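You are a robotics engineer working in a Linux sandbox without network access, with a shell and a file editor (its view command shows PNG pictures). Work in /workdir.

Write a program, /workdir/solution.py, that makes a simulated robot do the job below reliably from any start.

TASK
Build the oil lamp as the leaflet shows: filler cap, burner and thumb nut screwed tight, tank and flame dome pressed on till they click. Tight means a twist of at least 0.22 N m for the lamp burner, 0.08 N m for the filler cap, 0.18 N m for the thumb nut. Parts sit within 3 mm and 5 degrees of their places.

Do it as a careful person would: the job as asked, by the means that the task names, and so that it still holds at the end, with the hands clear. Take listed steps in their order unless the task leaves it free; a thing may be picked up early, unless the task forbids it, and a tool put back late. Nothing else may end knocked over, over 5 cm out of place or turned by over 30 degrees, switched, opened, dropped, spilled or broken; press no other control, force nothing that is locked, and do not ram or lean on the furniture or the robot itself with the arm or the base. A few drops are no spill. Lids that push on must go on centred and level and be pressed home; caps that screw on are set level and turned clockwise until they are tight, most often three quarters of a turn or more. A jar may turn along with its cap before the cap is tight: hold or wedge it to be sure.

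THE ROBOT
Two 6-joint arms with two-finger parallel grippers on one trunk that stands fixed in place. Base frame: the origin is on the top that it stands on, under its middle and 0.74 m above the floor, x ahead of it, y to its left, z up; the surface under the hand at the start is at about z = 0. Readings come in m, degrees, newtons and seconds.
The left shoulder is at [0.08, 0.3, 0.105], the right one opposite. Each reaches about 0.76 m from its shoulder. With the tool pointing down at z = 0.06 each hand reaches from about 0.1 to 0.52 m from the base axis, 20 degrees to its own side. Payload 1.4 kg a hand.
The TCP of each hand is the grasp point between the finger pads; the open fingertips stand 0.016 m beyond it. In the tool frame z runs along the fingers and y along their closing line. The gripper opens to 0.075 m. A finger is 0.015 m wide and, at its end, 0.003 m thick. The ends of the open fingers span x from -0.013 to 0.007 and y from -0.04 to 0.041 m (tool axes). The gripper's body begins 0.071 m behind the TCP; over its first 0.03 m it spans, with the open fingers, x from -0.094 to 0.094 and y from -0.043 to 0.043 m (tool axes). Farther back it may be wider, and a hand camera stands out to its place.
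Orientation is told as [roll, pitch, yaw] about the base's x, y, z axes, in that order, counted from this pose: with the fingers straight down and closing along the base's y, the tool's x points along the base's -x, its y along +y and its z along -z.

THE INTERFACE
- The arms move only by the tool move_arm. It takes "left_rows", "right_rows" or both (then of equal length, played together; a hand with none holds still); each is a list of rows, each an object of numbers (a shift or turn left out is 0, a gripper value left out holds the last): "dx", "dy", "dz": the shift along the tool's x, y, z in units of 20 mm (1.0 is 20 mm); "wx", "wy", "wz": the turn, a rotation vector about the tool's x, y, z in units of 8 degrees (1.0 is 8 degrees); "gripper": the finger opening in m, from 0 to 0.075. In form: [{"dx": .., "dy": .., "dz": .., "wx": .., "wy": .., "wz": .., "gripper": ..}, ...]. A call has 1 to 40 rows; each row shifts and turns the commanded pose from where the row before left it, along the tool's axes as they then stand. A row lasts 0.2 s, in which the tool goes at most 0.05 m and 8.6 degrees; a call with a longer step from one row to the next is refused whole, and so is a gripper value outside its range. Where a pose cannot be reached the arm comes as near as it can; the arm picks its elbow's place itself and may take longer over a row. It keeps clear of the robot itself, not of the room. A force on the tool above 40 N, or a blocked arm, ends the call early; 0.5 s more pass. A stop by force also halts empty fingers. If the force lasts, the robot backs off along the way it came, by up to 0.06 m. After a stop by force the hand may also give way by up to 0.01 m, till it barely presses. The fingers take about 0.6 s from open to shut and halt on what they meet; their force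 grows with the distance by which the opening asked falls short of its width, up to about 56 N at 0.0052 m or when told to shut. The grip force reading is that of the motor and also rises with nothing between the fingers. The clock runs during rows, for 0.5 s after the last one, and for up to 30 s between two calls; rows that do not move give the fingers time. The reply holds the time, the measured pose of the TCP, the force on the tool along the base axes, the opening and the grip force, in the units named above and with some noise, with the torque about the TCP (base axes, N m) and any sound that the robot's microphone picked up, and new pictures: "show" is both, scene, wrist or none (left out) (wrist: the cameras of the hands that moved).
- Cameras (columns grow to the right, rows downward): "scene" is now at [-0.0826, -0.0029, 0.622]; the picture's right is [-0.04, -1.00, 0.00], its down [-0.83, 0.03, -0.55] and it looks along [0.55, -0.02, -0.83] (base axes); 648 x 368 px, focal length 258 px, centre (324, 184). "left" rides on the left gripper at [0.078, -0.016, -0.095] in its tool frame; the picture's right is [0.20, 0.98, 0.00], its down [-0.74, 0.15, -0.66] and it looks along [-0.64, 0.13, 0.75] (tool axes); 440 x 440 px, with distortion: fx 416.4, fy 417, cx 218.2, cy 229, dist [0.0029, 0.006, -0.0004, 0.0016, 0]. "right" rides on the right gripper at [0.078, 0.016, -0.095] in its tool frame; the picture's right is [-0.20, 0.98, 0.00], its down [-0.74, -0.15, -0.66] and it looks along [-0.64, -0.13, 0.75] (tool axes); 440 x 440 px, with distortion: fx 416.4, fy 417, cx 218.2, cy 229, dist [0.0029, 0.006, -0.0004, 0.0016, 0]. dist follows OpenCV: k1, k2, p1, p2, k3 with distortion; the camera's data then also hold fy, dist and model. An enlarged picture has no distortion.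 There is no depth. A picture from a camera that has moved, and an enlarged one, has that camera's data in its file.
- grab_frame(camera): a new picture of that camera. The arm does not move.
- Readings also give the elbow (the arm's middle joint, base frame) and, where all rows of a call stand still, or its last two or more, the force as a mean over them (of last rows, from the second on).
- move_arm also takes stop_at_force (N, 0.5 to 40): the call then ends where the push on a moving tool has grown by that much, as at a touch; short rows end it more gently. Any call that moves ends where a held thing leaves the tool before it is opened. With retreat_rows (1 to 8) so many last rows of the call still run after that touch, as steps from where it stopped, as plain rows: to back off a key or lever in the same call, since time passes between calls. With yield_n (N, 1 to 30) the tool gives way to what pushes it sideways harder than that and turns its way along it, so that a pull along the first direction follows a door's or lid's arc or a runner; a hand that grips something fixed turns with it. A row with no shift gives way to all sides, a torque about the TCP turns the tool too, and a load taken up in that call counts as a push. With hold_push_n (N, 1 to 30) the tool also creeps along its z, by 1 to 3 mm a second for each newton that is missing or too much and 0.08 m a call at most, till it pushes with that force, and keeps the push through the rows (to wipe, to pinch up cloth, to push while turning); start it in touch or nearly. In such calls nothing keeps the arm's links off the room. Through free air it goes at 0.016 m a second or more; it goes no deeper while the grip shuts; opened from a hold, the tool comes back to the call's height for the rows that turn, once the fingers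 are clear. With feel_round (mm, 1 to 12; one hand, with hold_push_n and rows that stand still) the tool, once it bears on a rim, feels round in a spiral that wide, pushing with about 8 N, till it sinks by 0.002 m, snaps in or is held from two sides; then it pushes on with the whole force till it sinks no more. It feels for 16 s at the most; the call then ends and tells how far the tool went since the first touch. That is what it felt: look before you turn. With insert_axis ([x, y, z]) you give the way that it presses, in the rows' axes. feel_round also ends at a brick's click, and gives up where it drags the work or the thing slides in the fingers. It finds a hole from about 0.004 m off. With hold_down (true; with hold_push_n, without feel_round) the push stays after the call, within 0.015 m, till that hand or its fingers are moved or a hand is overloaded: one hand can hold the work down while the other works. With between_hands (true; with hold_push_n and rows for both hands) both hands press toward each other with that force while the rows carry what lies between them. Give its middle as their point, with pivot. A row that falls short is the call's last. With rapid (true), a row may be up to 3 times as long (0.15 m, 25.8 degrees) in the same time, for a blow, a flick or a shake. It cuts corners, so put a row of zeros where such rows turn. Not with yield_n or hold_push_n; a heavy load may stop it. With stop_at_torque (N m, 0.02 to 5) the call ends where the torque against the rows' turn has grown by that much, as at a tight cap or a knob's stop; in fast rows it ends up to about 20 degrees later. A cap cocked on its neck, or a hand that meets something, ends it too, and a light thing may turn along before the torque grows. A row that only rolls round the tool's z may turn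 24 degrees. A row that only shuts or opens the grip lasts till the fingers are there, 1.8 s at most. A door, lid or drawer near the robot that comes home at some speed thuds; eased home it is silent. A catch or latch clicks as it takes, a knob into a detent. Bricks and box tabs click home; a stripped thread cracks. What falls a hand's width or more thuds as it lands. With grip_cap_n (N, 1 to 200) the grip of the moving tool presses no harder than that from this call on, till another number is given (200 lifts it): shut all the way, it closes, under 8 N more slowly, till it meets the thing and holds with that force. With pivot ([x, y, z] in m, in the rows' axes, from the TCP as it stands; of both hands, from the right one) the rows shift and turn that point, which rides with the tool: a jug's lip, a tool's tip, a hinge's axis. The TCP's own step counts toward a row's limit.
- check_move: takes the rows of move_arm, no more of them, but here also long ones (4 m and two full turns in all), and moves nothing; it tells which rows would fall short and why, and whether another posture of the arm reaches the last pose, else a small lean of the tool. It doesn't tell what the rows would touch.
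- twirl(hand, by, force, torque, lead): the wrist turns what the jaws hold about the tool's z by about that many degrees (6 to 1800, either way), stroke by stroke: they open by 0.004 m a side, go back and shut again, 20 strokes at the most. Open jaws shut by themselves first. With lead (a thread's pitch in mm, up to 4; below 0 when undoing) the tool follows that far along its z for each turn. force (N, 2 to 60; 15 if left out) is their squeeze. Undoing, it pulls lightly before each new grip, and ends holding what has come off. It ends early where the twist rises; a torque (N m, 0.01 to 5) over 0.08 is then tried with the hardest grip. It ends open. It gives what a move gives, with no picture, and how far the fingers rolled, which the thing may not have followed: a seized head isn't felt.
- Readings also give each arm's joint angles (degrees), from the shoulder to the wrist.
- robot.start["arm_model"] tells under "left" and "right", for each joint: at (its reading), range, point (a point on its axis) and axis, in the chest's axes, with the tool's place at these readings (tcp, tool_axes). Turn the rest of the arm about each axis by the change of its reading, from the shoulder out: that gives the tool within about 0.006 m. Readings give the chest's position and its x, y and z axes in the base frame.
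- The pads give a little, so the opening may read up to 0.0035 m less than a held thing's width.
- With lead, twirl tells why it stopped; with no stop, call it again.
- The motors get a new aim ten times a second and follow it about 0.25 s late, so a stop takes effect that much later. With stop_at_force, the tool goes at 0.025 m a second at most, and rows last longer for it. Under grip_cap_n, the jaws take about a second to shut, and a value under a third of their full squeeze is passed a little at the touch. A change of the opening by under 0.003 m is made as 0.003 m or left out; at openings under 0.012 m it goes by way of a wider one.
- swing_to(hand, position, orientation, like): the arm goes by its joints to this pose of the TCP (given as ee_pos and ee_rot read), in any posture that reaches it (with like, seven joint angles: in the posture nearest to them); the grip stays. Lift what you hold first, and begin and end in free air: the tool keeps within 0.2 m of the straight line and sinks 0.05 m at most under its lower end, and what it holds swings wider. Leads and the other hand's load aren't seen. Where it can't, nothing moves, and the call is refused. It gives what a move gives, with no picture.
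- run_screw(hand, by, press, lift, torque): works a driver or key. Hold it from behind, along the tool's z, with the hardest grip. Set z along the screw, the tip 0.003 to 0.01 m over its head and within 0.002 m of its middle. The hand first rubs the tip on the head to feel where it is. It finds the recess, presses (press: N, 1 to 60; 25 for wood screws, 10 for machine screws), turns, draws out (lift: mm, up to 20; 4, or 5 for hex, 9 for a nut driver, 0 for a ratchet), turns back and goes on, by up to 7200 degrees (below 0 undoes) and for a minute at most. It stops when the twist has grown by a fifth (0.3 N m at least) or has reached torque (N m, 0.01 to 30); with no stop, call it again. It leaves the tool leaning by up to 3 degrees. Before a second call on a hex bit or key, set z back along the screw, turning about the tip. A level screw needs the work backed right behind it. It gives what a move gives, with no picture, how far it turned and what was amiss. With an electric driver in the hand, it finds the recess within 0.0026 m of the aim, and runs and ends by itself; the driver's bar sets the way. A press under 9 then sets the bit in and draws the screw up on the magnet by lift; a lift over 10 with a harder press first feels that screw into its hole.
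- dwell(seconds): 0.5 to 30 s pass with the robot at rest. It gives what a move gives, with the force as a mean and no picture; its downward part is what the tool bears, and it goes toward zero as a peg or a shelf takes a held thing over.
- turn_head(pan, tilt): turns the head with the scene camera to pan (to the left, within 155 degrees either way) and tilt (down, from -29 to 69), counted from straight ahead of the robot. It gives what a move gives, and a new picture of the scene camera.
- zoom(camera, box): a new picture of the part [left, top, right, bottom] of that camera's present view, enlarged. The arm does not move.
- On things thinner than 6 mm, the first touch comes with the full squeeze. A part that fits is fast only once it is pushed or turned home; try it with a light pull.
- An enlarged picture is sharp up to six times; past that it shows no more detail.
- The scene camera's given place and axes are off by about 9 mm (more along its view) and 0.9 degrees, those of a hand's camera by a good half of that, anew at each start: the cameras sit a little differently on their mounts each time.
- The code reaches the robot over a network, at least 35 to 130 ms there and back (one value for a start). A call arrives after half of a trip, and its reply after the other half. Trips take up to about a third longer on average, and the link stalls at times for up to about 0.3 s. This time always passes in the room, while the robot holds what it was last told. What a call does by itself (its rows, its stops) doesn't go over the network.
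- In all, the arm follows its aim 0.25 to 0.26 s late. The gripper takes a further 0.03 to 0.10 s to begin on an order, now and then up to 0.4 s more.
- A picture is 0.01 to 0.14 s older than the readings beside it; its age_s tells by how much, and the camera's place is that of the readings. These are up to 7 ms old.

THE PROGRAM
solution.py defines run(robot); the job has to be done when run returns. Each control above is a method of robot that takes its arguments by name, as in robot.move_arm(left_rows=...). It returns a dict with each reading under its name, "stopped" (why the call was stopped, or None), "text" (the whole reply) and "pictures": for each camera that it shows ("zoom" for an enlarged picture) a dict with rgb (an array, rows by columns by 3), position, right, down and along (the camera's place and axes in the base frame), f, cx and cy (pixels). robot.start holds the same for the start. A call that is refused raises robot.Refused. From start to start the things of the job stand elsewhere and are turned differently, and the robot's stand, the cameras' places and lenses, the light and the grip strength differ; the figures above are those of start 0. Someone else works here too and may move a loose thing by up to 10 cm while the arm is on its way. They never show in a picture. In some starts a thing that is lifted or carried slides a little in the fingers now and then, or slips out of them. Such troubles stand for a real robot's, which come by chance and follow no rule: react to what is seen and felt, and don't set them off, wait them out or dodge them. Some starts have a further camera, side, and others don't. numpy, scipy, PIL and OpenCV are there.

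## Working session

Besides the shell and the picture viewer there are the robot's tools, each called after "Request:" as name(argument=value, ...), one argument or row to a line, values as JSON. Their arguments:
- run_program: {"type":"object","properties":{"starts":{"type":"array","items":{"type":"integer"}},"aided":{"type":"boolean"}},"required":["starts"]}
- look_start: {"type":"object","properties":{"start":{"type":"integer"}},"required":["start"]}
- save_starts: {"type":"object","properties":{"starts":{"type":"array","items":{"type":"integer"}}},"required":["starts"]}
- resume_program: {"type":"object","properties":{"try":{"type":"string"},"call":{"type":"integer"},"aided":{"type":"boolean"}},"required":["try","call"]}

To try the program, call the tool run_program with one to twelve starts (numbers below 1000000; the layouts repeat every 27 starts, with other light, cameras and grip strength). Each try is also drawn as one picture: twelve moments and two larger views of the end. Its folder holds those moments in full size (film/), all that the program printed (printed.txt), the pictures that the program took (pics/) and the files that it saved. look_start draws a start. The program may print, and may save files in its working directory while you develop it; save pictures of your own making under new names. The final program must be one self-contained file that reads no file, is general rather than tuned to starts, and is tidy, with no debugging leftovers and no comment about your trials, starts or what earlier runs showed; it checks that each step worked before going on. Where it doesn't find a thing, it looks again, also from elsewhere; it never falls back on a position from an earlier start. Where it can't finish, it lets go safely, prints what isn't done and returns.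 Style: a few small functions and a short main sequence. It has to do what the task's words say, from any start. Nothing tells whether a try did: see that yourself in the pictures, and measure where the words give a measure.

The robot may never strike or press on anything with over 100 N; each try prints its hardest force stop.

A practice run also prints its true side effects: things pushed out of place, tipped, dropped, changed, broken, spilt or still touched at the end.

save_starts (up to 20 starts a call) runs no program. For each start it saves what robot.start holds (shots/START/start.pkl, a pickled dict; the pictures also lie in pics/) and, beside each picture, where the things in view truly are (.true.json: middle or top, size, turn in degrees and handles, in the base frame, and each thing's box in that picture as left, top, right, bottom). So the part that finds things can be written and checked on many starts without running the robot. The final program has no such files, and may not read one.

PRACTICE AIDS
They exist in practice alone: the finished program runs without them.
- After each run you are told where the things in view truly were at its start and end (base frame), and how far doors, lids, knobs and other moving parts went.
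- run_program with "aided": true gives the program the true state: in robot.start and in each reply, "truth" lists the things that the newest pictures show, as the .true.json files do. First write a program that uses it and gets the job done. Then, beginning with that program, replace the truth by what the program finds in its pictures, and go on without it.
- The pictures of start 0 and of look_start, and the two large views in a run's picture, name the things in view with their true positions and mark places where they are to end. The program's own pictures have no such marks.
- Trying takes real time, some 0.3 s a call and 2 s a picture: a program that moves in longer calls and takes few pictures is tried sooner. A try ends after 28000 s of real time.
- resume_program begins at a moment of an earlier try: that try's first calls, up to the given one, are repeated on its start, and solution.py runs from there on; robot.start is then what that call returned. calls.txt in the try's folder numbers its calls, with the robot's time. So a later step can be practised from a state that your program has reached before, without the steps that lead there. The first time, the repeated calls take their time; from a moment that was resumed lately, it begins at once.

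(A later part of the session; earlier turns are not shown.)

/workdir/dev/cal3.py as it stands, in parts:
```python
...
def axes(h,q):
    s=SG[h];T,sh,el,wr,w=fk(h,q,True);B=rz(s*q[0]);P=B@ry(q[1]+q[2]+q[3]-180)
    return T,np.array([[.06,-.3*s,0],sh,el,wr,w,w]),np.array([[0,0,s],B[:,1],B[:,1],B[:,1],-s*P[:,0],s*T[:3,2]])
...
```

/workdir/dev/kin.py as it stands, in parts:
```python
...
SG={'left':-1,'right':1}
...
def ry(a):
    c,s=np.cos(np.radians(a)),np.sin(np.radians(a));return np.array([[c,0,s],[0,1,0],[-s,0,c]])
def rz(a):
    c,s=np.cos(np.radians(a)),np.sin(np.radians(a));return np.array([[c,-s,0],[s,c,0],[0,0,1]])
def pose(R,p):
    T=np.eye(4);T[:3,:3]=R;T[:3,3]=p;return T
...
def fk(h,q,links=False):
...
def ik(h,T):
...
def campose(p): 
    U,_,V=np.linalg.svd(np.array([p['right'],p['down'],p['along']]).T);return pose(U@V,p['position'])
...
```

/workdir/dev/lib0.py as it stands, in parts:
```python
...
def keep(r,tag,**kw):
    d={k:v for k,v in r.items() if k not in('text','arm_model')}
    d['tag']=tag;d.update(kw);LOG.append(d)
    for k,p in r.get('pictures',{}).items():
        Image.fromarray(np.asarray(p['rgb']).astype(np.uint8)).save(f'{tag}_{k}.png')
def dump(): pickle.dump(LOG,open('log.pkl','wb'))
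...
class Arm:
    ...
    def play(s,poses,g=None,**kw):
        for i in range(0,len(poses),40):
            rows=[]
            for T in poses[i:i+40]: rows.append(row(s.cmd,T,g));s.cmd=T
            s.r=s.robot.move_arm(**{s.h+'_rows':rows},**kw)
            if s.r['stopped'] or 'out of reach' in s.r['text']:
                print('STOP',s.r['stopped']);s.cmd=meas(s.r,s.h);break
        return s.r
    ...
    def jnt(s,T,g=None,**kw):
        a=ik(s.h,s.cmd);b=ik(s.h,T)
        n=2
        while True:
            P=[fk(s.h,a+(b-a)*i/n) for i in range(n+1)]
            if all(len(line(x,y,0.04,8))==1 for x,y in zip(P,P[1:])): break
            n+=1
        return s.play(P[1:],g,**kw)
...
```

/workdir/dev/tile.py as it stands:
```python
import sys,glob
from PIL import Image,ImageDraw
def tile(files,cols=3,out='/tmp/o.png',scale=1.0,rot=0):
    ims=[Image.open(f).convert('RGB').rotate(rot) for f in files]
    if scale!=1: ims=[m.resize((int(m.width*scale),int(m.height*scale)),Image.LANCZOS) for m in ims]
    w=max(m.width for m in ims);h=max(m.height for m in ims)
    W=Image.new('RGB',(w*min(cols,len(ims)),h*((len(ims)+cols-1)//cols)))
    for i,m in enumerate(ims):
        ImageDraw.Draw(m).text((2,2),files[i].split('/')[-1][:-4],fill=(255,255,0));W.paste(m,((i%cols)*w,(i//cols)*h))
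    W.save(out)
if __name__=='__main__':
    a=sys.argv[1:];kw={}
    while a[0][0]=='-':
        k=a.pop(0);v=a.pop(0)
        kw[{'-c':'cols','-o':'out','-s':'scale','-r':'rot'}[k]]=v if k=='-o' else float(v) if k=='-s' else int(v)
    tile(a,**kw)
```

```bash
cd /workdir/dev; cat > kp3.py <<'E'
from cal3 import *
np.set_printoptions(precision=2,suppress=True,linewidth=190)
O=pickle.load(open('../runs/012_start0/out.pkl','rb'));h='right'
rows=[];X=[];Y=[]
for i,d in enumerate(O):
    T,P,A=axes(h,d['q']);F=np.array(d['Fm'] if d['Fm'] is not None else d['F']);M=np.array(d['M'])
    d['tau']=-np.array([A[j]@(M+np.cross(T[:3,3]-P[j],F)) for j in range(6)])
    d['J']=np.array([np.r_[np.cross(A[j],T[:3,3]-P[j]),A[j]] for j in range(6)]).T
def res(c,sel):
    return np.array([d['J']@(np.radians(d['cmd']-d['q'])-c*d['tau']) for d in sel])*[1e3,1e3,1e3,57.3,57.3,57.3]
sel=[d for d in O if d['tag'][0] in 'zpj']
s=least_squares(lambda c:(res(c,sel)*[1,1,1,4,4,4]).ravel(),np.zeros(6));print('kp',1/s.x,res(s.x,sel).std(0),res(s.x,sel).mean(0))
for d in O[1:34]+O[45:53]:
    r=d['J']@np.radians(d['cmd']-d['q'])*[1e3,1e3,1e3,57.3,57.3,57.3]
    sg=np.sign(float(d['tag'][1:]))
    r2=d['J']@np.radians(d['cmd']-d['q']-sg*np.array([.08,.15,.0,.45,.5,.45]))*[1e3,1e3,1e3,57.3,57.3,57.3]
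    print('%-7s'%d['tag'],r,r2,d['tau'])
E
python3 kp3.py
```

```text
kp [ -296.74   263.28 -2883.97    20.97    14.79    10.47] [1.83 1.33 0.98 0.36 0.6  0.22] [-0.61  0.29 -0.97 -0.33 -0.1  -0.09]
s0.15   [ 0.92 -1.62 -1.58 -0.3  -0.13  0.4 ] [ 2.85 -1.89 -1.21 -0.15 -0.89  0.77] [-0.04 -0.08 -0.11 -0.06  0.03 -0.05]
s0.15   [ 0.32 -1.34 -1.03 -0.35  0.07  0.31] [ 2.26 -1.61 -0.68 -0.19 -0.7   0.67] [-0.01 -0.12 -0.37 -0.27  0.02 -0.  ]
s0.15   [-0.18 -1.17 -1.68 -0.36  0.36  0.31] [ 1.76 -1.44 -1.34 -0.19 -0.41  0.67] [ 0.07  0.28  0.2  -0.07 -0.02 -0.  ]
s0.15   [ 0.62 -1.6  -0.01 -0.4   0.11  0.01] [ 2.56 -1.86  0.3  -0.22 -0.66  0.37] [ 0.13  0.   -0.17 -0.18 -0.05  0.02]
s0.15   [-0.29 -1.63 -0.93 -0.19  0.4  -0.19] [ 1.65 -1.88 -0.62 -0.01 -0.37  0.17] [ 0.07 -0.01 -0.3  -0.3  -0.05 -0.01]
s0.15   [-0.22 -0.87 -1.33 -0.2   0.69 -0.18] [ 1.73 -1.12 -1.04 -0.02 -0.08  0.17] [ 0.06  0.11  0.04 -0.04 -0.01 -0.  ]
s0.15   [-1.15 -0.11 -0.23 -0.39  0.62 -0.27] [ 0.8  -0.35  0.04 -0.2  -0.16  0.08] [ 0.03 -0.13 -0.48 -0.35 -0.01  0.02]
s0.15   [-1.48 -0.45 -0.31 -0.05  0.73 -0.18] [ 0.47 -0.69 -0.05  0.15 -0.03  0.17] [ 0.03  0.26  0.15 -0.07 -0.02  0.06]
s0.15   [-2.42  0.2  -0.18 -0.15  0.84 -0.27] [-0.47 -0.03  0.06  0.05  0.07  0.07] [ 0.07  0.11 -0.16 -0.23  0.01 -0.  ]
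s0.15   [-1.66  0.05 -0.03 -0.12  0.77 -0.26] [ 0.28 -0.17  0.19  0.08  0.01  0.07] [ 0.04  0.22  0.17 -0.01 -0.    0.02]
s0.15   [-1.91  0.4  -0.28 -0.1   0.93 -0.16] [ 0.03  0.18 -0.07  0.11  0.16  0.17] [ 0.05  0.17  0.04 -0.1  -0.07  0.09]
s0.15   [-1.67 -0.27 -0.09 -0.42  0.59 -0.44] [ 0.27 -0.47  0.09 -0.21 -0.18 -0.11] [ 0.1  -0.16 -0.65 -0.43  0.01 -0.01]
s-0.15  [-0.61 -0.31  0.45 -0.35  0.16 -0.36] [-2.54 -0.1   0.27 -0.56  0.93 -0.69] [-0.04 -0.04  0.07  0.06  0.04  0.02]
s-0.15  [-1.06  0.15  0.49 -0.24  0.06 -0.18] [-2.99  0.36  0.29 -0.44  0.82 -0.5 ] [-0.02 -0.25 -0.52 -0.27  0.    0.05]
s-0.15  [-0.11 -0.1   1.54 -0.3  -0.19 -0.08] [-2.05  0.12  1.33 -0.51  0.58 -0.41] [-0.12  0.03  0.55  0.47  0.07  0.  ]
s-0.15  [ 0.83 -1.55  1.69 -0.23 -0.61 -0.2 ] [-1.1  -1.33  1.49 -0.43  0.15 -0.53] [ 0.06 -0.3  -0.26 -0.01 -0.01  0.01]
s-0.15  [ 1.37 -1.9   1.56 -0.12 -0.72 -0.11] [-0.57 -1.68  1.34 -0.33  0.05 -0.44] [-0.06 -0.17 -0.05  0.11  0.07 -0.02]
s-0.15  [ 0.78 -0.37  0.96 -0.07 -0.69  0.19] [-1.15 -0.13  0.72 -0.27  0.07 -0.15] [-0.07 -0.33 -0.41 -0.12  0.06 -0.06]
s-0.15  [ 1.5  -0.53  1.55 -0.06 -0.98  0.38] [-0.43 -0.29  1.3  -0.25 -0.22  0.04] [-0.05 -0.19  0.1   0.24 -0.01  0.  ]
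s-0.15  [ 1.01 -0.5  -0.11  0.07 -0.55  0.29] [-0.92 -0.25 -0.4  -0.11  0.21 -0.06] [-0.07  0.09  0.51  0.38 -0.01 -0.02]
s-0.15  [ 1.82 -0.37  0.11  0.08 -0.84  0.39] [-0.11 -0.11 -0.19 -0.1  -0.07  0.03] [-0.03 -0.18  0.09  0.22 -0.   -0.01]
s-0.15  [ 1.22 -0.34  0.25  0.26 -0.99  0.38] [-0.71 -0.08 -0.06  0.09 -0.22  0.03] [-0.   -0.27 -0.21  0.02 -0.04 -0.03]
s-0.15  [ 1.11  0.28  0.52  0.25 -0.6   0.39] [-0.82  0.56  0.18  0.08  0.16  0.03] [-0.08  0.08  0.55  0.47  0.06 -0.03]
s-0.15  [ 1.5  -0.2   1.29 -0.02 -0.76  0.4 ] [-0.43  0.08  0.93 -0.18  0.    0.03] [-0.15 -0.22 -0.16  0.04  0.06 -0.05]
s-0.15  [ 2.38 -0.58  1.75 -0.02 -1.05  0.3 ] [ 0.45 -0.3   1.39 -0.18 -0.28 -0.07] [-0.18 -0.19  0.08  0.22  0.05  0.01]
s-0.15  [ 1.75 -0.96  1.46 -0.08 -0.98  0.3 ] [-0.18 -0.67  1.07 -0.23 -0.21 -0.07] [-0.14 -0.19  0.03  0.17  0.07 -0.05]
s-0.15  [ 1.61 -0.85  0.58  0.08 -0.67  0.21] [-0.32 -0.55  0.16 -0.06  0.09 -0.17] [-0.23  0.01  0.5   0.46  0.12 -0.05]
s-0.15  [ 1.77 -0.84  0.9   0.07 -0.96  0.31] [-0.16 -0.54  0.47 -0.07 -0.19 -0.07] [-0.1  -0.48 -0.41 -0.03  0.04 -0.04]
s-0.15  [ 1.22 -0.84  0.85  0.09 -0.7   0.31] [-0.71 -0.53  0.39 -0.04  0.06 -0.07] [-0.18 -0.01  0.32  0.29  0.11 -0.08]
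s-0.15  [ 1.56 -0.23  0.59  0.12 -0.9   0.22] [-0.37  0.08  0.12 -0.01 -0.13 -0.17] [-0.15 -0.16 -0.31 -0.18  0.06 -0.03]
s-0.15  [ 1.09  0.16  0.17  0.22 -0.46  0.33] [-0.83  0.49 -0.34  0.1   0.3  -0.07] [ 0.03 -0.11  0.29  0.35 -0.01 -0.  ]
s-0.15  [ 0.92  0.46  0.15  0.25 -0.65  0.34] [-1.01  0.8  -0.38  0.13  0.11 -0.06] [-0.05 -0.18 -0.31 -0.15  0.02 -0.05]
s0.3    [ 1.66  1.16 -0.09  0.1  -0.23  0.21] [ 3.59  0.82  0.41  0.22 -0.99  0.6 ] [-0.06  0.12  0.5   0.33 -0.04 -0.02]
s-0.3   [-0.02 -0.27  0.17  0.06 -0.65  0.48] [-1.95 -0.03 -0.08 -0.13  0.12  0.14] [-0.02 -0.24 -0.15  0.05  0.02 -0.04]
s-0.3   [ 1.41 -0.2   0.38  0.07 -0.77  0.38] [-0.52  0.05  0.1  -0.11 -0.01  0.04] [-0.12 -0.24 -0.09  0.08  0.07 -0.07]
s-0.3   [ 1.92  0.36  1.05  0.13 -1.03  0.38] [-0.01  0.62  0.74 -0.05 -0.27  0.03] [-0.14 -0.23 -0.13  0.03  0.05 -0.03]
s-0.3   [ 1.5  -0.1   0.59  0.15 -0.62  0.3 ] [-0.44  0.18  0.23 -0.01  0.14 -0.07] [-0.13  0.05  0.47  0.38  0.03 -0.  ]
s-0.3   [ 2.55 -0.36  1.16  0.14 -0.97  0.3 ] [ 0.62 -0.07  0.77 -0.01 -0.2  -0.07] [-0.05 -0.33 -0.17  0.09  0.05 -0.05]
s-0.3   [ 2.27 -0.25  0.7   0.06 -0.73  0.21] [ 0.34  0.06  0.27 -0.07  0.03 -0.17] [-0.12 -0.11  0.25  0.33  0.08 -0.05]
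s-0.3   [ 3.46 -0.94  1.18 -0.01 -0.94  0.52] [ 1.53 -0.62  0.72 -0.14 -0.18  0.13] [ 0.01 -0.21 -0.01  0.15 -0.02 -0.04]
s-0.3   [ 2.32 -0.44  1.23 -0.15 -0.8   0.52] [ 0.39 -0.1   0.72 -0.27 -0.03  0.12] [ 0.02 -0.38 -0.26  0.04 -0.04 -0.01]
```

```bash
cd /workdir
cat > solution.py <<'E'
import sys,time; sys.path.insert(0,'/workdir/dev')
from lib0 import *
def run(robot):
    keep(robot.start,'start')
    for h in SG:
        A=Arm(robot,h);T=A.cmd;q=ik(h,T);az=q[0]*SG[h];P=[]
        for i in range(1,9):
            z=T[2,3]+(0.3-T[2,3])*i/8;t=max(0,(z-.14)/.16*45)
            P.append(pose(rz(az)@ry(-t)@rz(-az)@T[:3,:3],[T[0,3],T[1,3],z]))
        A.play(P);A.jnt(fk(h,np.array([0,-45,120,-10,90,0.])))
    r=robot.turn_head(pan=0,tilt=55);keep(r,'all');p=r['pictures']['scene'];C=campose(p)
    for i,(x,y) in enumerate([(x,y) for x in(.18,.45) for y in(.33,0,-.33)]):
        X=(np.array([x,y,.03])-C[:3,3])@C[:3,:3];uv=X[:2]/X[2]*p['f']+[p['cx'],p['cy']];w=.29/X[2]*p['f']*np.array([1,368/648]);uv=np.clip(uv,w,np.array([648,368])-w)
        keep(robot.zoom(camera='scene',box=[int(v) for v in(*(uv-w),*(uv+w))]),f'z{i}')
    dump()
E
```

```text
(no output)
```

Request:
run_program(
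  starts=[0,1,2,3,4,6,7,8,9,10,11,12],
  aided=true,
)

```text
start 0: the program ran to its end; ended at 12 s after 11 calls; force stops 0; side effects: none; picture: runs/013_start0/film.png
truly, at the start (base frame, m): lamp stand middle [0.389, -0.005, 0.106], turned -11.0 degrees; cork washer middle [0.405, 0.225, 0.02], turned -90.0 degrees; lamp wick middle [0.405, 0.295, 0.06], turned -90.0 degrees; chimney collar middle [0.193, 0.055, 0.01], turned -116.0 degrees; glass chimney middle [0.216, -0.06, 0.08], turned 164.0 degrees; tin reflector middle [0.374, 0.407, 0.023], turned 147.0 degrees; oil tank middle [0.27, 0.184, 0.033], turned 6.0 degrees; lamp burner middle [0.249, -0.242, 0.022], turned -96.0 degrees; flame dome middle [0.455, -0.312, 0.02], turned -34.0 degrees; filler cap middle [0.434, -0.158, 0.008], turned 110.0 degrees; thumb nut middle [0.094, -0.18, 0.007], turned -178.0 degrees; leaflet middle [0.609, -0.151, 0.133], turned -90.0 degrees
truly, at the end (base frame, m): lamp stand middle [0.389, -0.005, 0.106], turned -11.0 degrees; cork washer middle [0.405, 0.225, 0.02], turned -90.0 degrees; lamp wick middle [0.405, 0.295, 0.06], turned -90.0 degrees; chimney collar middle [0.193, 0.055, 0.01], turned -116.0 degrees; glass chimney middle [0.216, -0.06, 0.08], turned 164.0 degrees; tin reflector middle [0.374, 0.407, 0.023], turned 147.0 degrees; oil tank middle [0.27, 0.184, 0.033], turned 6.0 degrees; lamp burner middle [0.249, -0.242, 0.022], turned -96.0 degrees; flame dome middle [0.455, -0.312, 0.02], turned -34.0 degrees; filler cap middle [0.434, -0.158, 0.008], turned 110.0 degrees; thumb nut middle [0.094, -0.18, 0.007], turned -178.0 degrees

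start 1: the program ran to its end; ended at 13 s after 11 calls; force stops 0; side effects: none; picture: runs/013_start1/film.png
truly, at the start (base frame, m): lamp stand middle [0.329, 0.144, 0.106], turned -13.0 degrees; cork washer middle [0.405, 0.325, 0.02], turned -90.0 degrees; lamp wick middle [0.405, 0.395, 0.06], turned -90.0 degrees; chimney collar middle [0.145, -0.099, 0.01], turned 32.0 degrees; glass chimney middle [0.427, -0.177, 0.08], turned -145.0 degrees; oil tank middle [0.22, 0.34, 0.033], turned 53.0 degrees; lamp burner middle [0.402, -0.04, 0.022], turned 106.0 degrees; flame dome middle [0.374, -0.284, 0.02], turned 78.0 degrees; filler cap middle [0.317, -0.052, 0.008], turned 79.0 degrees; thumb nut middle [0.234, -0.178, 0.007], turned 35.0 degrees; leaflet middle [0.609, -0.153, 0.133], turned -91.0 degrees
truly, at the end (base frame, m): lamp stand middle [0.329, 0.144, 0.106], turned -13.0 degrees; cork washer middle [0.405, 0.325, 0.02], turned -90.0 degrees; lamp wick middle [0.405, 0.395, 0.06], turned -90.0 degrees; chimney collar middle [0.145, -0.099, 0.01], turned 32.0 degrees; glass chimney middle [0.427, -0.177, 0.08], turned -145.0 degrees; tin reflector middle [0.406, 0.583, 0.016], turned -36.0 degrees; oil tank middle [0.22, 0.34, 0.033], turned 53.0 degrees; lamp burner middle [0.402, -0.04, 0.022], turned 106.0 degrees; flame dome middle [0.374, -0.284, 0.02], turned 78.0 degrees; filler cap middle [0.317, -0.052, 0.008], turned 79.0 degrees; thumb nut middle [0.234, -0.178, 0.007], turned 35.0 degrees

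start 2: the program ran to its end; ended at 12 s after 11 calls; force stops 0; side effects: none; picture: runs/013_start2/film.png
truly, at the start (base frame, m): lamp stand middle [0.365, -0.037, 0.106], turned -52.0 degrees; cork washer middle [0.269, 0.092, 0.02], turned -45.0 degrees; lamp wick middle [0.219, 0.141, 0.06], turned -45.0 degrees; chimney collar middle [0.354, -0.394, 0.01], turned 175.0 degrees; glass chimney middle [0.581, -0.312, 0.08], turned 38.0 degrees; tin reflector middle [0.036, 0.168, 0.022], turned 68.0 degrees; oil tank middle [0.145, -0.07, 0.033], turned -112.0 degrees; lamp burner middle [0.509, -0.165, 0.022], turned 37.0 degrees; flame dome middle [0.254, -0.14, 0.02], turned -83.0 degrees; filler cap middle [0.248, -0.223, 0.008], turned -128.0 degrees; thumb nut middle [0.545, -0.239, 0.007], turned -78.0 degrees; leaflet middle [0.642, 0.047, 0.133], turned -43.0 degrees
truly, at the end (base frame, m): lamp stand middle [0.365, -0.037, 0.106], turned -52.0 degrees; cork washer middle [0.269, 0.092, 0.02], turned -45.0 degrees; lamp wick middle [0.219, 0.141, 0.06], turned -45.0 degrees; chimney collar middle [0.354, -0.394, 0.01], turned 175.0 degrees; glass chimney middle [0.581, -0.312, 0.08], turned 38.0 degrees; tin reflector middle [0.036, 0.168, 0.022], turned 68.0 degrees; oil tank middle [0.145, -0.07, 0.033], turned -112.0 degrees; lamp burner middle [0.509, -0.165, 0.022], turned 37.0 degrees; flame dome middle [0.254, -0.14, 0.02], turned -83.0 degrees; filler cap middle [0.248, -0.223, 0.008], turned -128.0 degrees; thumb nut middle [0.545, -0.239, 0.007], turned -78.0 degrees

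start 3: the program ran to its end; ended at 12 s after 11 calls; force stops 0; side effects: none; picture: runs/013_start3/film.png
truly, at the start (base frame, m): lamp stand middle [0.357, 0.254, 0.106], turned 114.0 degrees; cork washer middle [0.404, 0.442, 0.016], turned -88.0 degrees; chimney collar middle [0.267, -0.03, 0.01], turned -67.0 degrees; glass chimney middle [0.442, -0.1, 0.08], turned 166.0 degrees; oil tank middle [0.146, 0.455, 0.033], turned 170.0 degrees; lamp burner middle [0.336, 0.101, 0.022], turned 170.0 degrees; flame dome middle [0.304, -0.109, 0.02], turned 120.0 degrees; filler cap middle [0.383, 0.001, 0.008], turned -126.0 degrees; thumb nut middle [0.231, -0.185, 0.007], turned -46.0 degrees; leaflet middle [0.612, 0.079, 0.133], turned -89.0 degrees
truly, at the end (base frame, m): lamp stand middle [0.357, 0.254, 0.106], turned 114.0 degrees; cork washer middle [0.404, 0.442, 0.016], turned -88.0 degrees; lamp wick middle [0.405, 0.495, 0.06], turned -90.0 degrees; chimney collar middle [0.267, -0.03, 0.01], turned -67.0 degrees; glass chimney middle [0.442, -0.1, 0.08], turned 166.0 degrees; tin reflector middle [0.5, 0.645, 0.016], turned -97.0 degrees; oil tank middle [0.146, 0.455, 0.033], turned 170.0 degrees; lamp burner middle [0.336, 0.101, 0.022], turned 170.0 degrees; flame dome middle [0.304, -0.109, 0.02], turned 120.0 degrees; filler cap middle [0.383, 0.001, 0.008], turned -126.0 degrees; thumb nut middle [0.231, -0.185, 0.007], turned -46.0 degrees

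start 4: the program ran to its end; ended at 11 s after 11 calls; force stops 0; side effects: none; picture: runs/013_start4/film.png
truly, at the start (base frame, m): lamp stand middle [0.396, 0.047, 0.106], turned 74.0 degrees; cork washer middle [0.405, 0.225, 0.02], turned -90.0 degrees; lamp wick middle [0.405, 0.295, 0.06], turned -90.0 degrees; chimney collar middle [0.391, -0.125, 0.01], turned -35.0 degrees; glass chimney middle [0.274, -0.416, 0.08], turned -50.0 degrees; tin reflector middle [0.471, 0.29, 0.016], turned 153.0 degrees; oil tank middle [0.198, 0.207, 0.033], turned 8.0 degrees; lamp burner middle [0.262, -0.198, 0.022], turned 63.0 degrees; flame dome middle [0.435, -0.292, 0.02], turned -20.0 degrees; filler cap middle [0.317, -0.127, 0.008], turned 173.0 degrees; thumb nut middle [0.2, -0.107, 0.007], turned 82.0 degrees; leaflet middle [0.625, -0.097, 0.133], turned -87.0 degrees
truly, at the end (base frame, m): lamp stand middle [0.396, 0.047, 0.106], turned 74.0 degrees; cork washer middle [0.405, 0.225, 0.02], turned -90.0 degrees; lamp wick middle [0.405, 0.295, 0.06], turned -90.0 degrees; chimney collar middle [0.391, -0.125, 0.01], turned -35.0 degrees; glass chimney middle [0.274, -0.416, 0.08], turned -50.0 degrees; tin reflector middle [0.471, 0.29, 0.016], turned 153.0 degrees; oil tank middle [0.198, 0.207, 0.033], turned 8.0 degrees; lamp burner middle [0.262, -0.198, 0.022], turned 63.0 degrees; flame dome middle [0.435, -0.292, 0.02], turned -20.0 degrees; filler cap middle [0.317, -0.127, 0.008], turned 173.0 degrees; thumb nut middle [0.2, -0.107, 0.007], turned 82.0 degrees

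start 6: the program ran to its end; ended at 12 s after 11 calls; force stops 0; side effects: none; picture: runs/013_start6/film.png
truly, at the start (base frame, m): lamp stand middle [0.182, 0.107, 0.106], turned -86.0 degrees; cork washer middle [0.405, 0.325, 0.02], turned -90.0 degrees; lamp wick middle [0.405, 0.395, 0.06], turned -90.0 degrees; chimney collar middle [0.347, 0.017, 0.01], turned -15.0 degrees; glass chimney middle [0.438, -0.222, 0.08], turned 28.0 degrees; tin reflector middle [0.524, 0.393, 0.016], turned -160.0 degrees; oil tank middle [0.503, 0.204, 0.033], turned -168.0 degrees; lamp burner middle [0.327, 0.223, 0.022], turned 27.0 degrees; flame dome middle [0.198, -0.127, 0.02], turned 7.0 degrees; filler cap middle [0.309, -0.243, 0.008], turned 117.0 degrees; thumb nut middle [0.164, -0.223, 0.007], turned -83.0 degrees; leaflet middle [0.634, -0.122, 0.133], turned -93.0 degrees
truly, at the end (base frame, m): lamp stand middle [0.182, 0.107, 0.106], turned -86.0 degrees; cork washer middle [0.405, 0.325, 0.02], turned -90.0 degrees; lamp wick middle [0.405, 0.395, 0.06], turned -90.0 degrees; chimney collar middle [0.347, 0.017, 0.01], turned -15.0 degrees; glass chimney middle [0.438, -0.222, 0.08], turned 28.0 degrees; tin reflector middle [0.524, 0.393, 0.016], turned -160.0 degrees; oil tank middle [0.503, 0.204, 0.033], turned -168.0 degrees; lamp burner middle [0.327, 0.223, 0.022], turned 27.0 degrees; flame dome middle [0.198, -0.127, 0.02], turned 7.0 degrees; filler cap middle [0.309, -0.243, 0.008], turned 117.0 degrees; thumb nut middle [0.164, -0.223, 0.007], turned -83.0 degrees

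start 7: the program ran to its end; ended at 12 s after 11 calls; force stops 0; side effects: none; picture: runs/013_start7/film.png
truly, at the start (base frame, m): lamp stand middle [0.366, 0.074, 0.106], turned 170.0 degrees; cork washer middle [0.355, 0.275, 0.02], turned -90.0 degrees; lamp wick middle [0.355, 0.345, 0.06], turned -90.0 degrees; chimney collar middle [0.215, 0.218, 0.01], turned -74.0 degrees; glass chimney middle [0.099, -0.121, 0.08], turned -25.0 degrees; tin reflector middle [0.268, 0.476, 0.016], turned -54.0 degrees; oil tank middle [0.486, 0.259, 0.033], turned 169.0 degrees; lamp burner middle [0.343, -0.069, 0.022], turned -53.0 degrees; flame dome middle [0.423, -0.163, 0.02], turned 17.0 degrees; filler cap middle [0.381, -0.217, 0.008], turned 90.0 degrees; thumb nut middle [0.114, -0.227, 0.007], turned -85.0 degrees; leaflet middle [0.603, -0.075, 0.133], turned -88.0 degrees
truly, at the end (base frame, m): lamp stand middle [0.366, 0.074, 0.106], turned 170.0 degrees; cork washer middle [0.355, 0.275, 0.02], turned -90.0 degrees; lamp wick middle [0.355, 0.345, 0.06], turned -90.0 degrees; chimney collar middle [0.215, 0.218, 0.01], turned -74.0 degrees; glass chimney middle [0.099, -0.121, 0.08], turned -25.0 degrees; tin reflector middle [0.268, 0.476, 0.016], turned -54.0 degrees; oil tank middle [0.486, 0.259, 0.033], turned 169.0 degrees; lamp burner middle [0.343, -0.069, 0.022], turned -53.0 degrees; flame dome middle [0.423, -0.163, 0.02], turned 17.0 degrees; filler cap middle [0.381, -0.217, 0.008], turned 90.0 degrees; thumb nut middle [0.114, -0.227, 0.007], turned -85.0 degrees

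start 8: the program ran to its end; ended at 12 s after 11 calls; force stops 0; side effects: none; picture: runs/013_start8/film.png
truly, at the start (base frame, m): lamp stand middle [0.178, 0.035, 0.106], turned 122.0 degrees; cork washer middle [0.406, 0.238, 0.016], turned -93.0 degrees; lamp wick middle [0.405, 0.295, 0.06], turned -90.0 degrees; chimney collar middle [0.226, -0.341, 0.01], turned -90.0 degrees; glass chimney middle [0.429, -0.244, 0.08], turned 27.0 degrees; tin reflector middle [0.416, 0.441, 0.016], turned 118.0 degrees; oil tank middle [0.441, 0.1, 0.033], turned -5.0 degrees; lamp burner middle [0.191, -0.425, 0.022], turned 18.0 degrees; flame dome middle [0.318, -0.138, 0.02], turned 118.0 degrees; filler cap middle [0.244, -0.136, 0.008], turned -32.0 degrees; thumb nut middle [0.411, 0.005, 0.007], turned -159.0 degrees; leaflet middle [0.644, -0.204, 0.133], turned -84.0 degrees
truly, at the end (base frame, m): lamp stand middle [0.178, 0.035, 0.106], turned 122.0 degrees; cork washer middle [0.406, 0.238, 0.016], turned -93.0 degrees; lamp wick middle [0.405, 0.295, 0.06], turned -90.0 degrees; chimney collar middle [0.226, -0.341, 0.01], turned -90.0 degrees; glass chimney middle [0.429, -0.244, 0.08], turned 27.0 degrees; tin reflector middle [0.416, 0.441, 0.016], turned 118.0 degrees; oil tank middle [0.441, 0.1, 0.033], turned -5.0 degrees; lamp burner middle [0.191, -0.425, 0.022], turned 18.0 degrees; flame dome middle [0.318, -0.138, 0.02], turned 118.0 degrees; filler cap middle [0.244, -0.136, 0.008], turned -32.0 degrees; thumb nut middle [0.411, 0.005, 0.007], turned -159.0 degrees

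start 9: the program ran to its end; ended at 12 s after 11 calls; force stops 0; side effects: none; picture: runs/013_start9/film.png
truly, at the start (base frame, m): lamp stand middle [0.366, -0.075, 0.106], turned -14.0 degrees; cork washer middle [0.405, 0.125, 0.02], turned -90.0 degrees; lamp wick middle [0.405, 0.195, 0.06], turned -90.0 degrees; chimney collar middle [0.458, -0.291, 0.01], turned 162.0 degrees; glass chimney middle [0.308, -0.503, 0.08], turned -62.0 degrees; tin reflector middle [0.505, 0.277, 0.016], turned 25.0 degrees; oil tank middle [0.176, 0.184, 0.033], turned 54.0 degrees; lamp burner middle [0.33, -0.253, 0.022], turned -115.0 degrees; flame dome middle [0.227, 0.026, 0.02], turned 42.0 degrees; filler cap middle [0.263, -0.257, 0.008], turned 126.0 degrees; thumb nut middle [0.514, 0.006, 0.007], turned -101.0 degrees; leaflet middle [0.637, -0.271, 0.133], turned -88.0 degrees
truly, at the end (base frame, m): lamp stand middle [0.366, -0.075, 0.106], turned -14.0 degrees; cork washer middle [0.405, 0.125, 0.02], turned -90.0 degrees; lamp wick middle [0.405, 0.195, 0.06], turned -90.0 degrees; chimney collar middle [0.458, -0.291, 0.01], turned 162.0 degrees; glass chimney middle [0.308, -0.503, 0.08], turned -62.0 degrees; tin reflector middle [0.505, 0.277, 0.016], turned 25.0 degrees; oil tank middle [0.176, 0.184, 0.033], turned 54.0 degrees; lamp burner middle [0.33, -0.253, 0.022], turned -115.0 degrees; flame dome middle [0.227, 0.026, 0.02], turned 42.0 degrees; filler cap middle [0.263, -0.257, 0.008], turned 126.0 degrees; thumb nut middle [0.514, 0.006, 0.007], turned -101.0 degrees

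start 10: the program ran to its end; ended at 12 s after 11 calls; force stops 0; side effects: none; picture: runs/013_start10/film.png
truly, at the start (base frame, m): lamp stand middle [0.37, 0.08, 0.106], turned -35.0 degrees; cork washer middle [0.598, 0.239, 0.01], turned -135.0 degrees; lamp wick middle [0.636, 0.276, 0.06], turned -135.0 degrees; chimney collar middle [0.171, -0.249, 0.01], turned -129.0 degrees; glass chimney middle [0.244, -0.055, 0.08], turned 23.0 degrees; tin reflector middle [0.584, 0.363, 0.016], turned -96.0 degrees; oil tank middle [0.395, 0.302, 0.033], turned 1.0 degrees; lamp burner middle [0.057, 0.074, 0.022], turned 63.0 degrees; flame dome middle [0.216, -0.176, 0.02], turned -121.0 degrees; filler cap middle [0.126, 0.022, 0.008], turned 145.0 degrees; thumb nut middle [0.174, 0.123, 0.007], turned -175.0 degrees; leaflet middle [0.452, -0.225, 0.133], turned -135.0 degrees
truly, at the end (base frame, m): lamp stand middle [0.37, 0.08, 0.106], turned -35.0 degrees; cork washer middle [0.598, 0.239, 0.01], turned -135.0 degrees; lamp wick middle [0.636, 0.276, 0.06], turned -135.0 degrees; chimney collar middle [0.171, -0.249, 0.01], turned -129.0 degrees; glass chimney middle [0.244, -0.055, 0.08], turned 23.0 degrees; tin reflector middle [0.584, 0.363, 0.016], turned -96.0 degrees; oil tank middle [0.395, 0.302, 0.033], turned 1.0 degrees; lamp burner middle [0.057, 0.074, 0.022], turned 63.0 degrees; flame dome middle [0.216, -0.176, 0.02], turned -121.0 degrees; filler cap middle [0.126, 0.022, 0.008], turned 145.0 degrees; thumb nut middle [0.174, 0.123, 0.007], turned -175.0 degrees; leaflet middle [0.452, -0.225, 0.133], turned -135.0 degrees

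start 11: the program ran to its end; ended at 12 s after 11 calls; force stops 0; side effects: none; picture: runs/013_start11/film.png
truly, at the start (base frame, m): lamp stand middle [0.303, -0.075, 0.106], turned -88.0 degrees; cork washer middle [0.405, 0.125, 0.02], turned -90.0 degrees; lamp wick middle [0.405, 0.195, 0.06], turned -90.0 degrees; chimney collar middle [0.344, -0.256, 0.01], turned 13.0 degrees; glass chimney middle [0.24, -0.387, 0.08], turned -89.0 degrees; tin reflector middle [0.535, 0.274, 0.016], turned -53.0 degrees; oil tank middle [0.162, 0.121, 0.033], turned -54.0 degrees; lamp burner middle [0.433, -0.272, 0.022], turned -158.0 degrees; flame dome middle [0.246, -0.279, 0.02], turned 68.0 degrees; filler cap middle [0.355, -0.458, 0.008], turned 108.0 degrees; thumb nut middle [0.479, 0.01, 0.007], turned 81.0 degrees; leaflet middle [0.632, -0.271, 0.133], turned -100.0 degrees
truly, at the end (base frame, m): lamp stand middle [0.303, -0.075, 0.106], turned -88.0 degrees; cork washer middle [0.405, 0.125, 0.02], turned -90.0 degrees; lamp wick middle [0.405, 0.195, 0.06], turned -90.0 degrees; chimney collar middle [0.344, -0.256, 0.01], turned 13.0 degrees; glass chimney middle [0.24, -0.387, 0.08], turned -89.0 degrees; tin reflector middle [0.535, 0.274, 0.016], turned -53.0 degrees; oil tank middle [0.162, 0.121, 0.033], turned -54.0 degrees; lamp burner middle [0.433, -0.272, 0.022], turned -158.0 degrees; flame dome middle [0.246, -0.279, 0.02], turned 68.0 degrees; filler cap middle [0.355, -0.458, 0.008], turned 108.0 degrees; thumb nut middle [0.479, 0.01, 0.007], turned 81.0 degrees

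start 12: the program ran to its end; ended at 12 s after 11 calls; force stops 0; side effects: none; picture: runs/013_start12/film.png
truly, at the start (base frame, m): lamp stand middle [0.391, -0.162, 0.106], turned 100.0 degrees; cork washer middle [0.405, 0.025, 0.02], turned -90.0 degrees; lamp wick middle [0.405, 0.095, 0.06], turned -90.0 degrees; chimney collar middle [0.206, -0.474, 0.01], turned 59.0 degrees; glass chimney middle [0.478, -0.485, 0.08], turned -134.0 degrees; tin reflector middle [0.29, 0.057, 0.016], turned 9.0 degrees; oil tank middle [0.146, 0.157, 0.033], turned 22.0 degrees; lamp burner middle [0.208, -0.215, 0.022], turned -29.0 degrees; flame dome middle [0.255, -0.304, 0.02], turned 29.0 degrees; filler cap middle [0.374, -0.327, 0.008], turned 175.0 degrees; thumb nut middle [0.438, -0.316, 0.007], turned -147.0 degrees; leaflet middle [0.651, -0.395, 0.133], turned -90.0 degrees
truly, at the end (base frame, m): lamp stand middle [0.391, -0.162, 0.106], turned 100.0 degrees; cork washer middle [0.405, 0.025, 0.02], turned -90.0 degrees; lamp wick middle [0.405, 0.095, 0.06], turned -90.0 degrees; chimney collar middle [0.206, -0.474, 0.01], turned 59.0 degrees; glass chimney middle [0.478, -0.485, 0.08], turned -134.0 degrees; tin reflector middle [0.29, 0.057, 0.016], turned 9.0 degrees; oil tank middle [0.146, 0.157, 0.033], turned 22.0 degrees; lamp burner middle [0.208, -0.215, 0.022], turned -29.0 degrees; flame dome middle [0.255, -0.304, 0.02], turned 29.0 degrees; filler cap middle [0.374, -0.327, 0.008], turned 175.0 degrees; thumb nut middle [0.438, -0.316, 0.007], turned -147.0 degrees
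```

```bash
cd /workdir/runs; python3 ../dev/tile.py -c 3 -o /tmp/a.png 013_start{2,3,10,7,12,6}/all_scene.png; python3 ../dev/tile.py -c 3 -o /tmp/b.png 013_start10/z{3,4,5,0,1,2}_zoom.png
```

```text
(no output)
```

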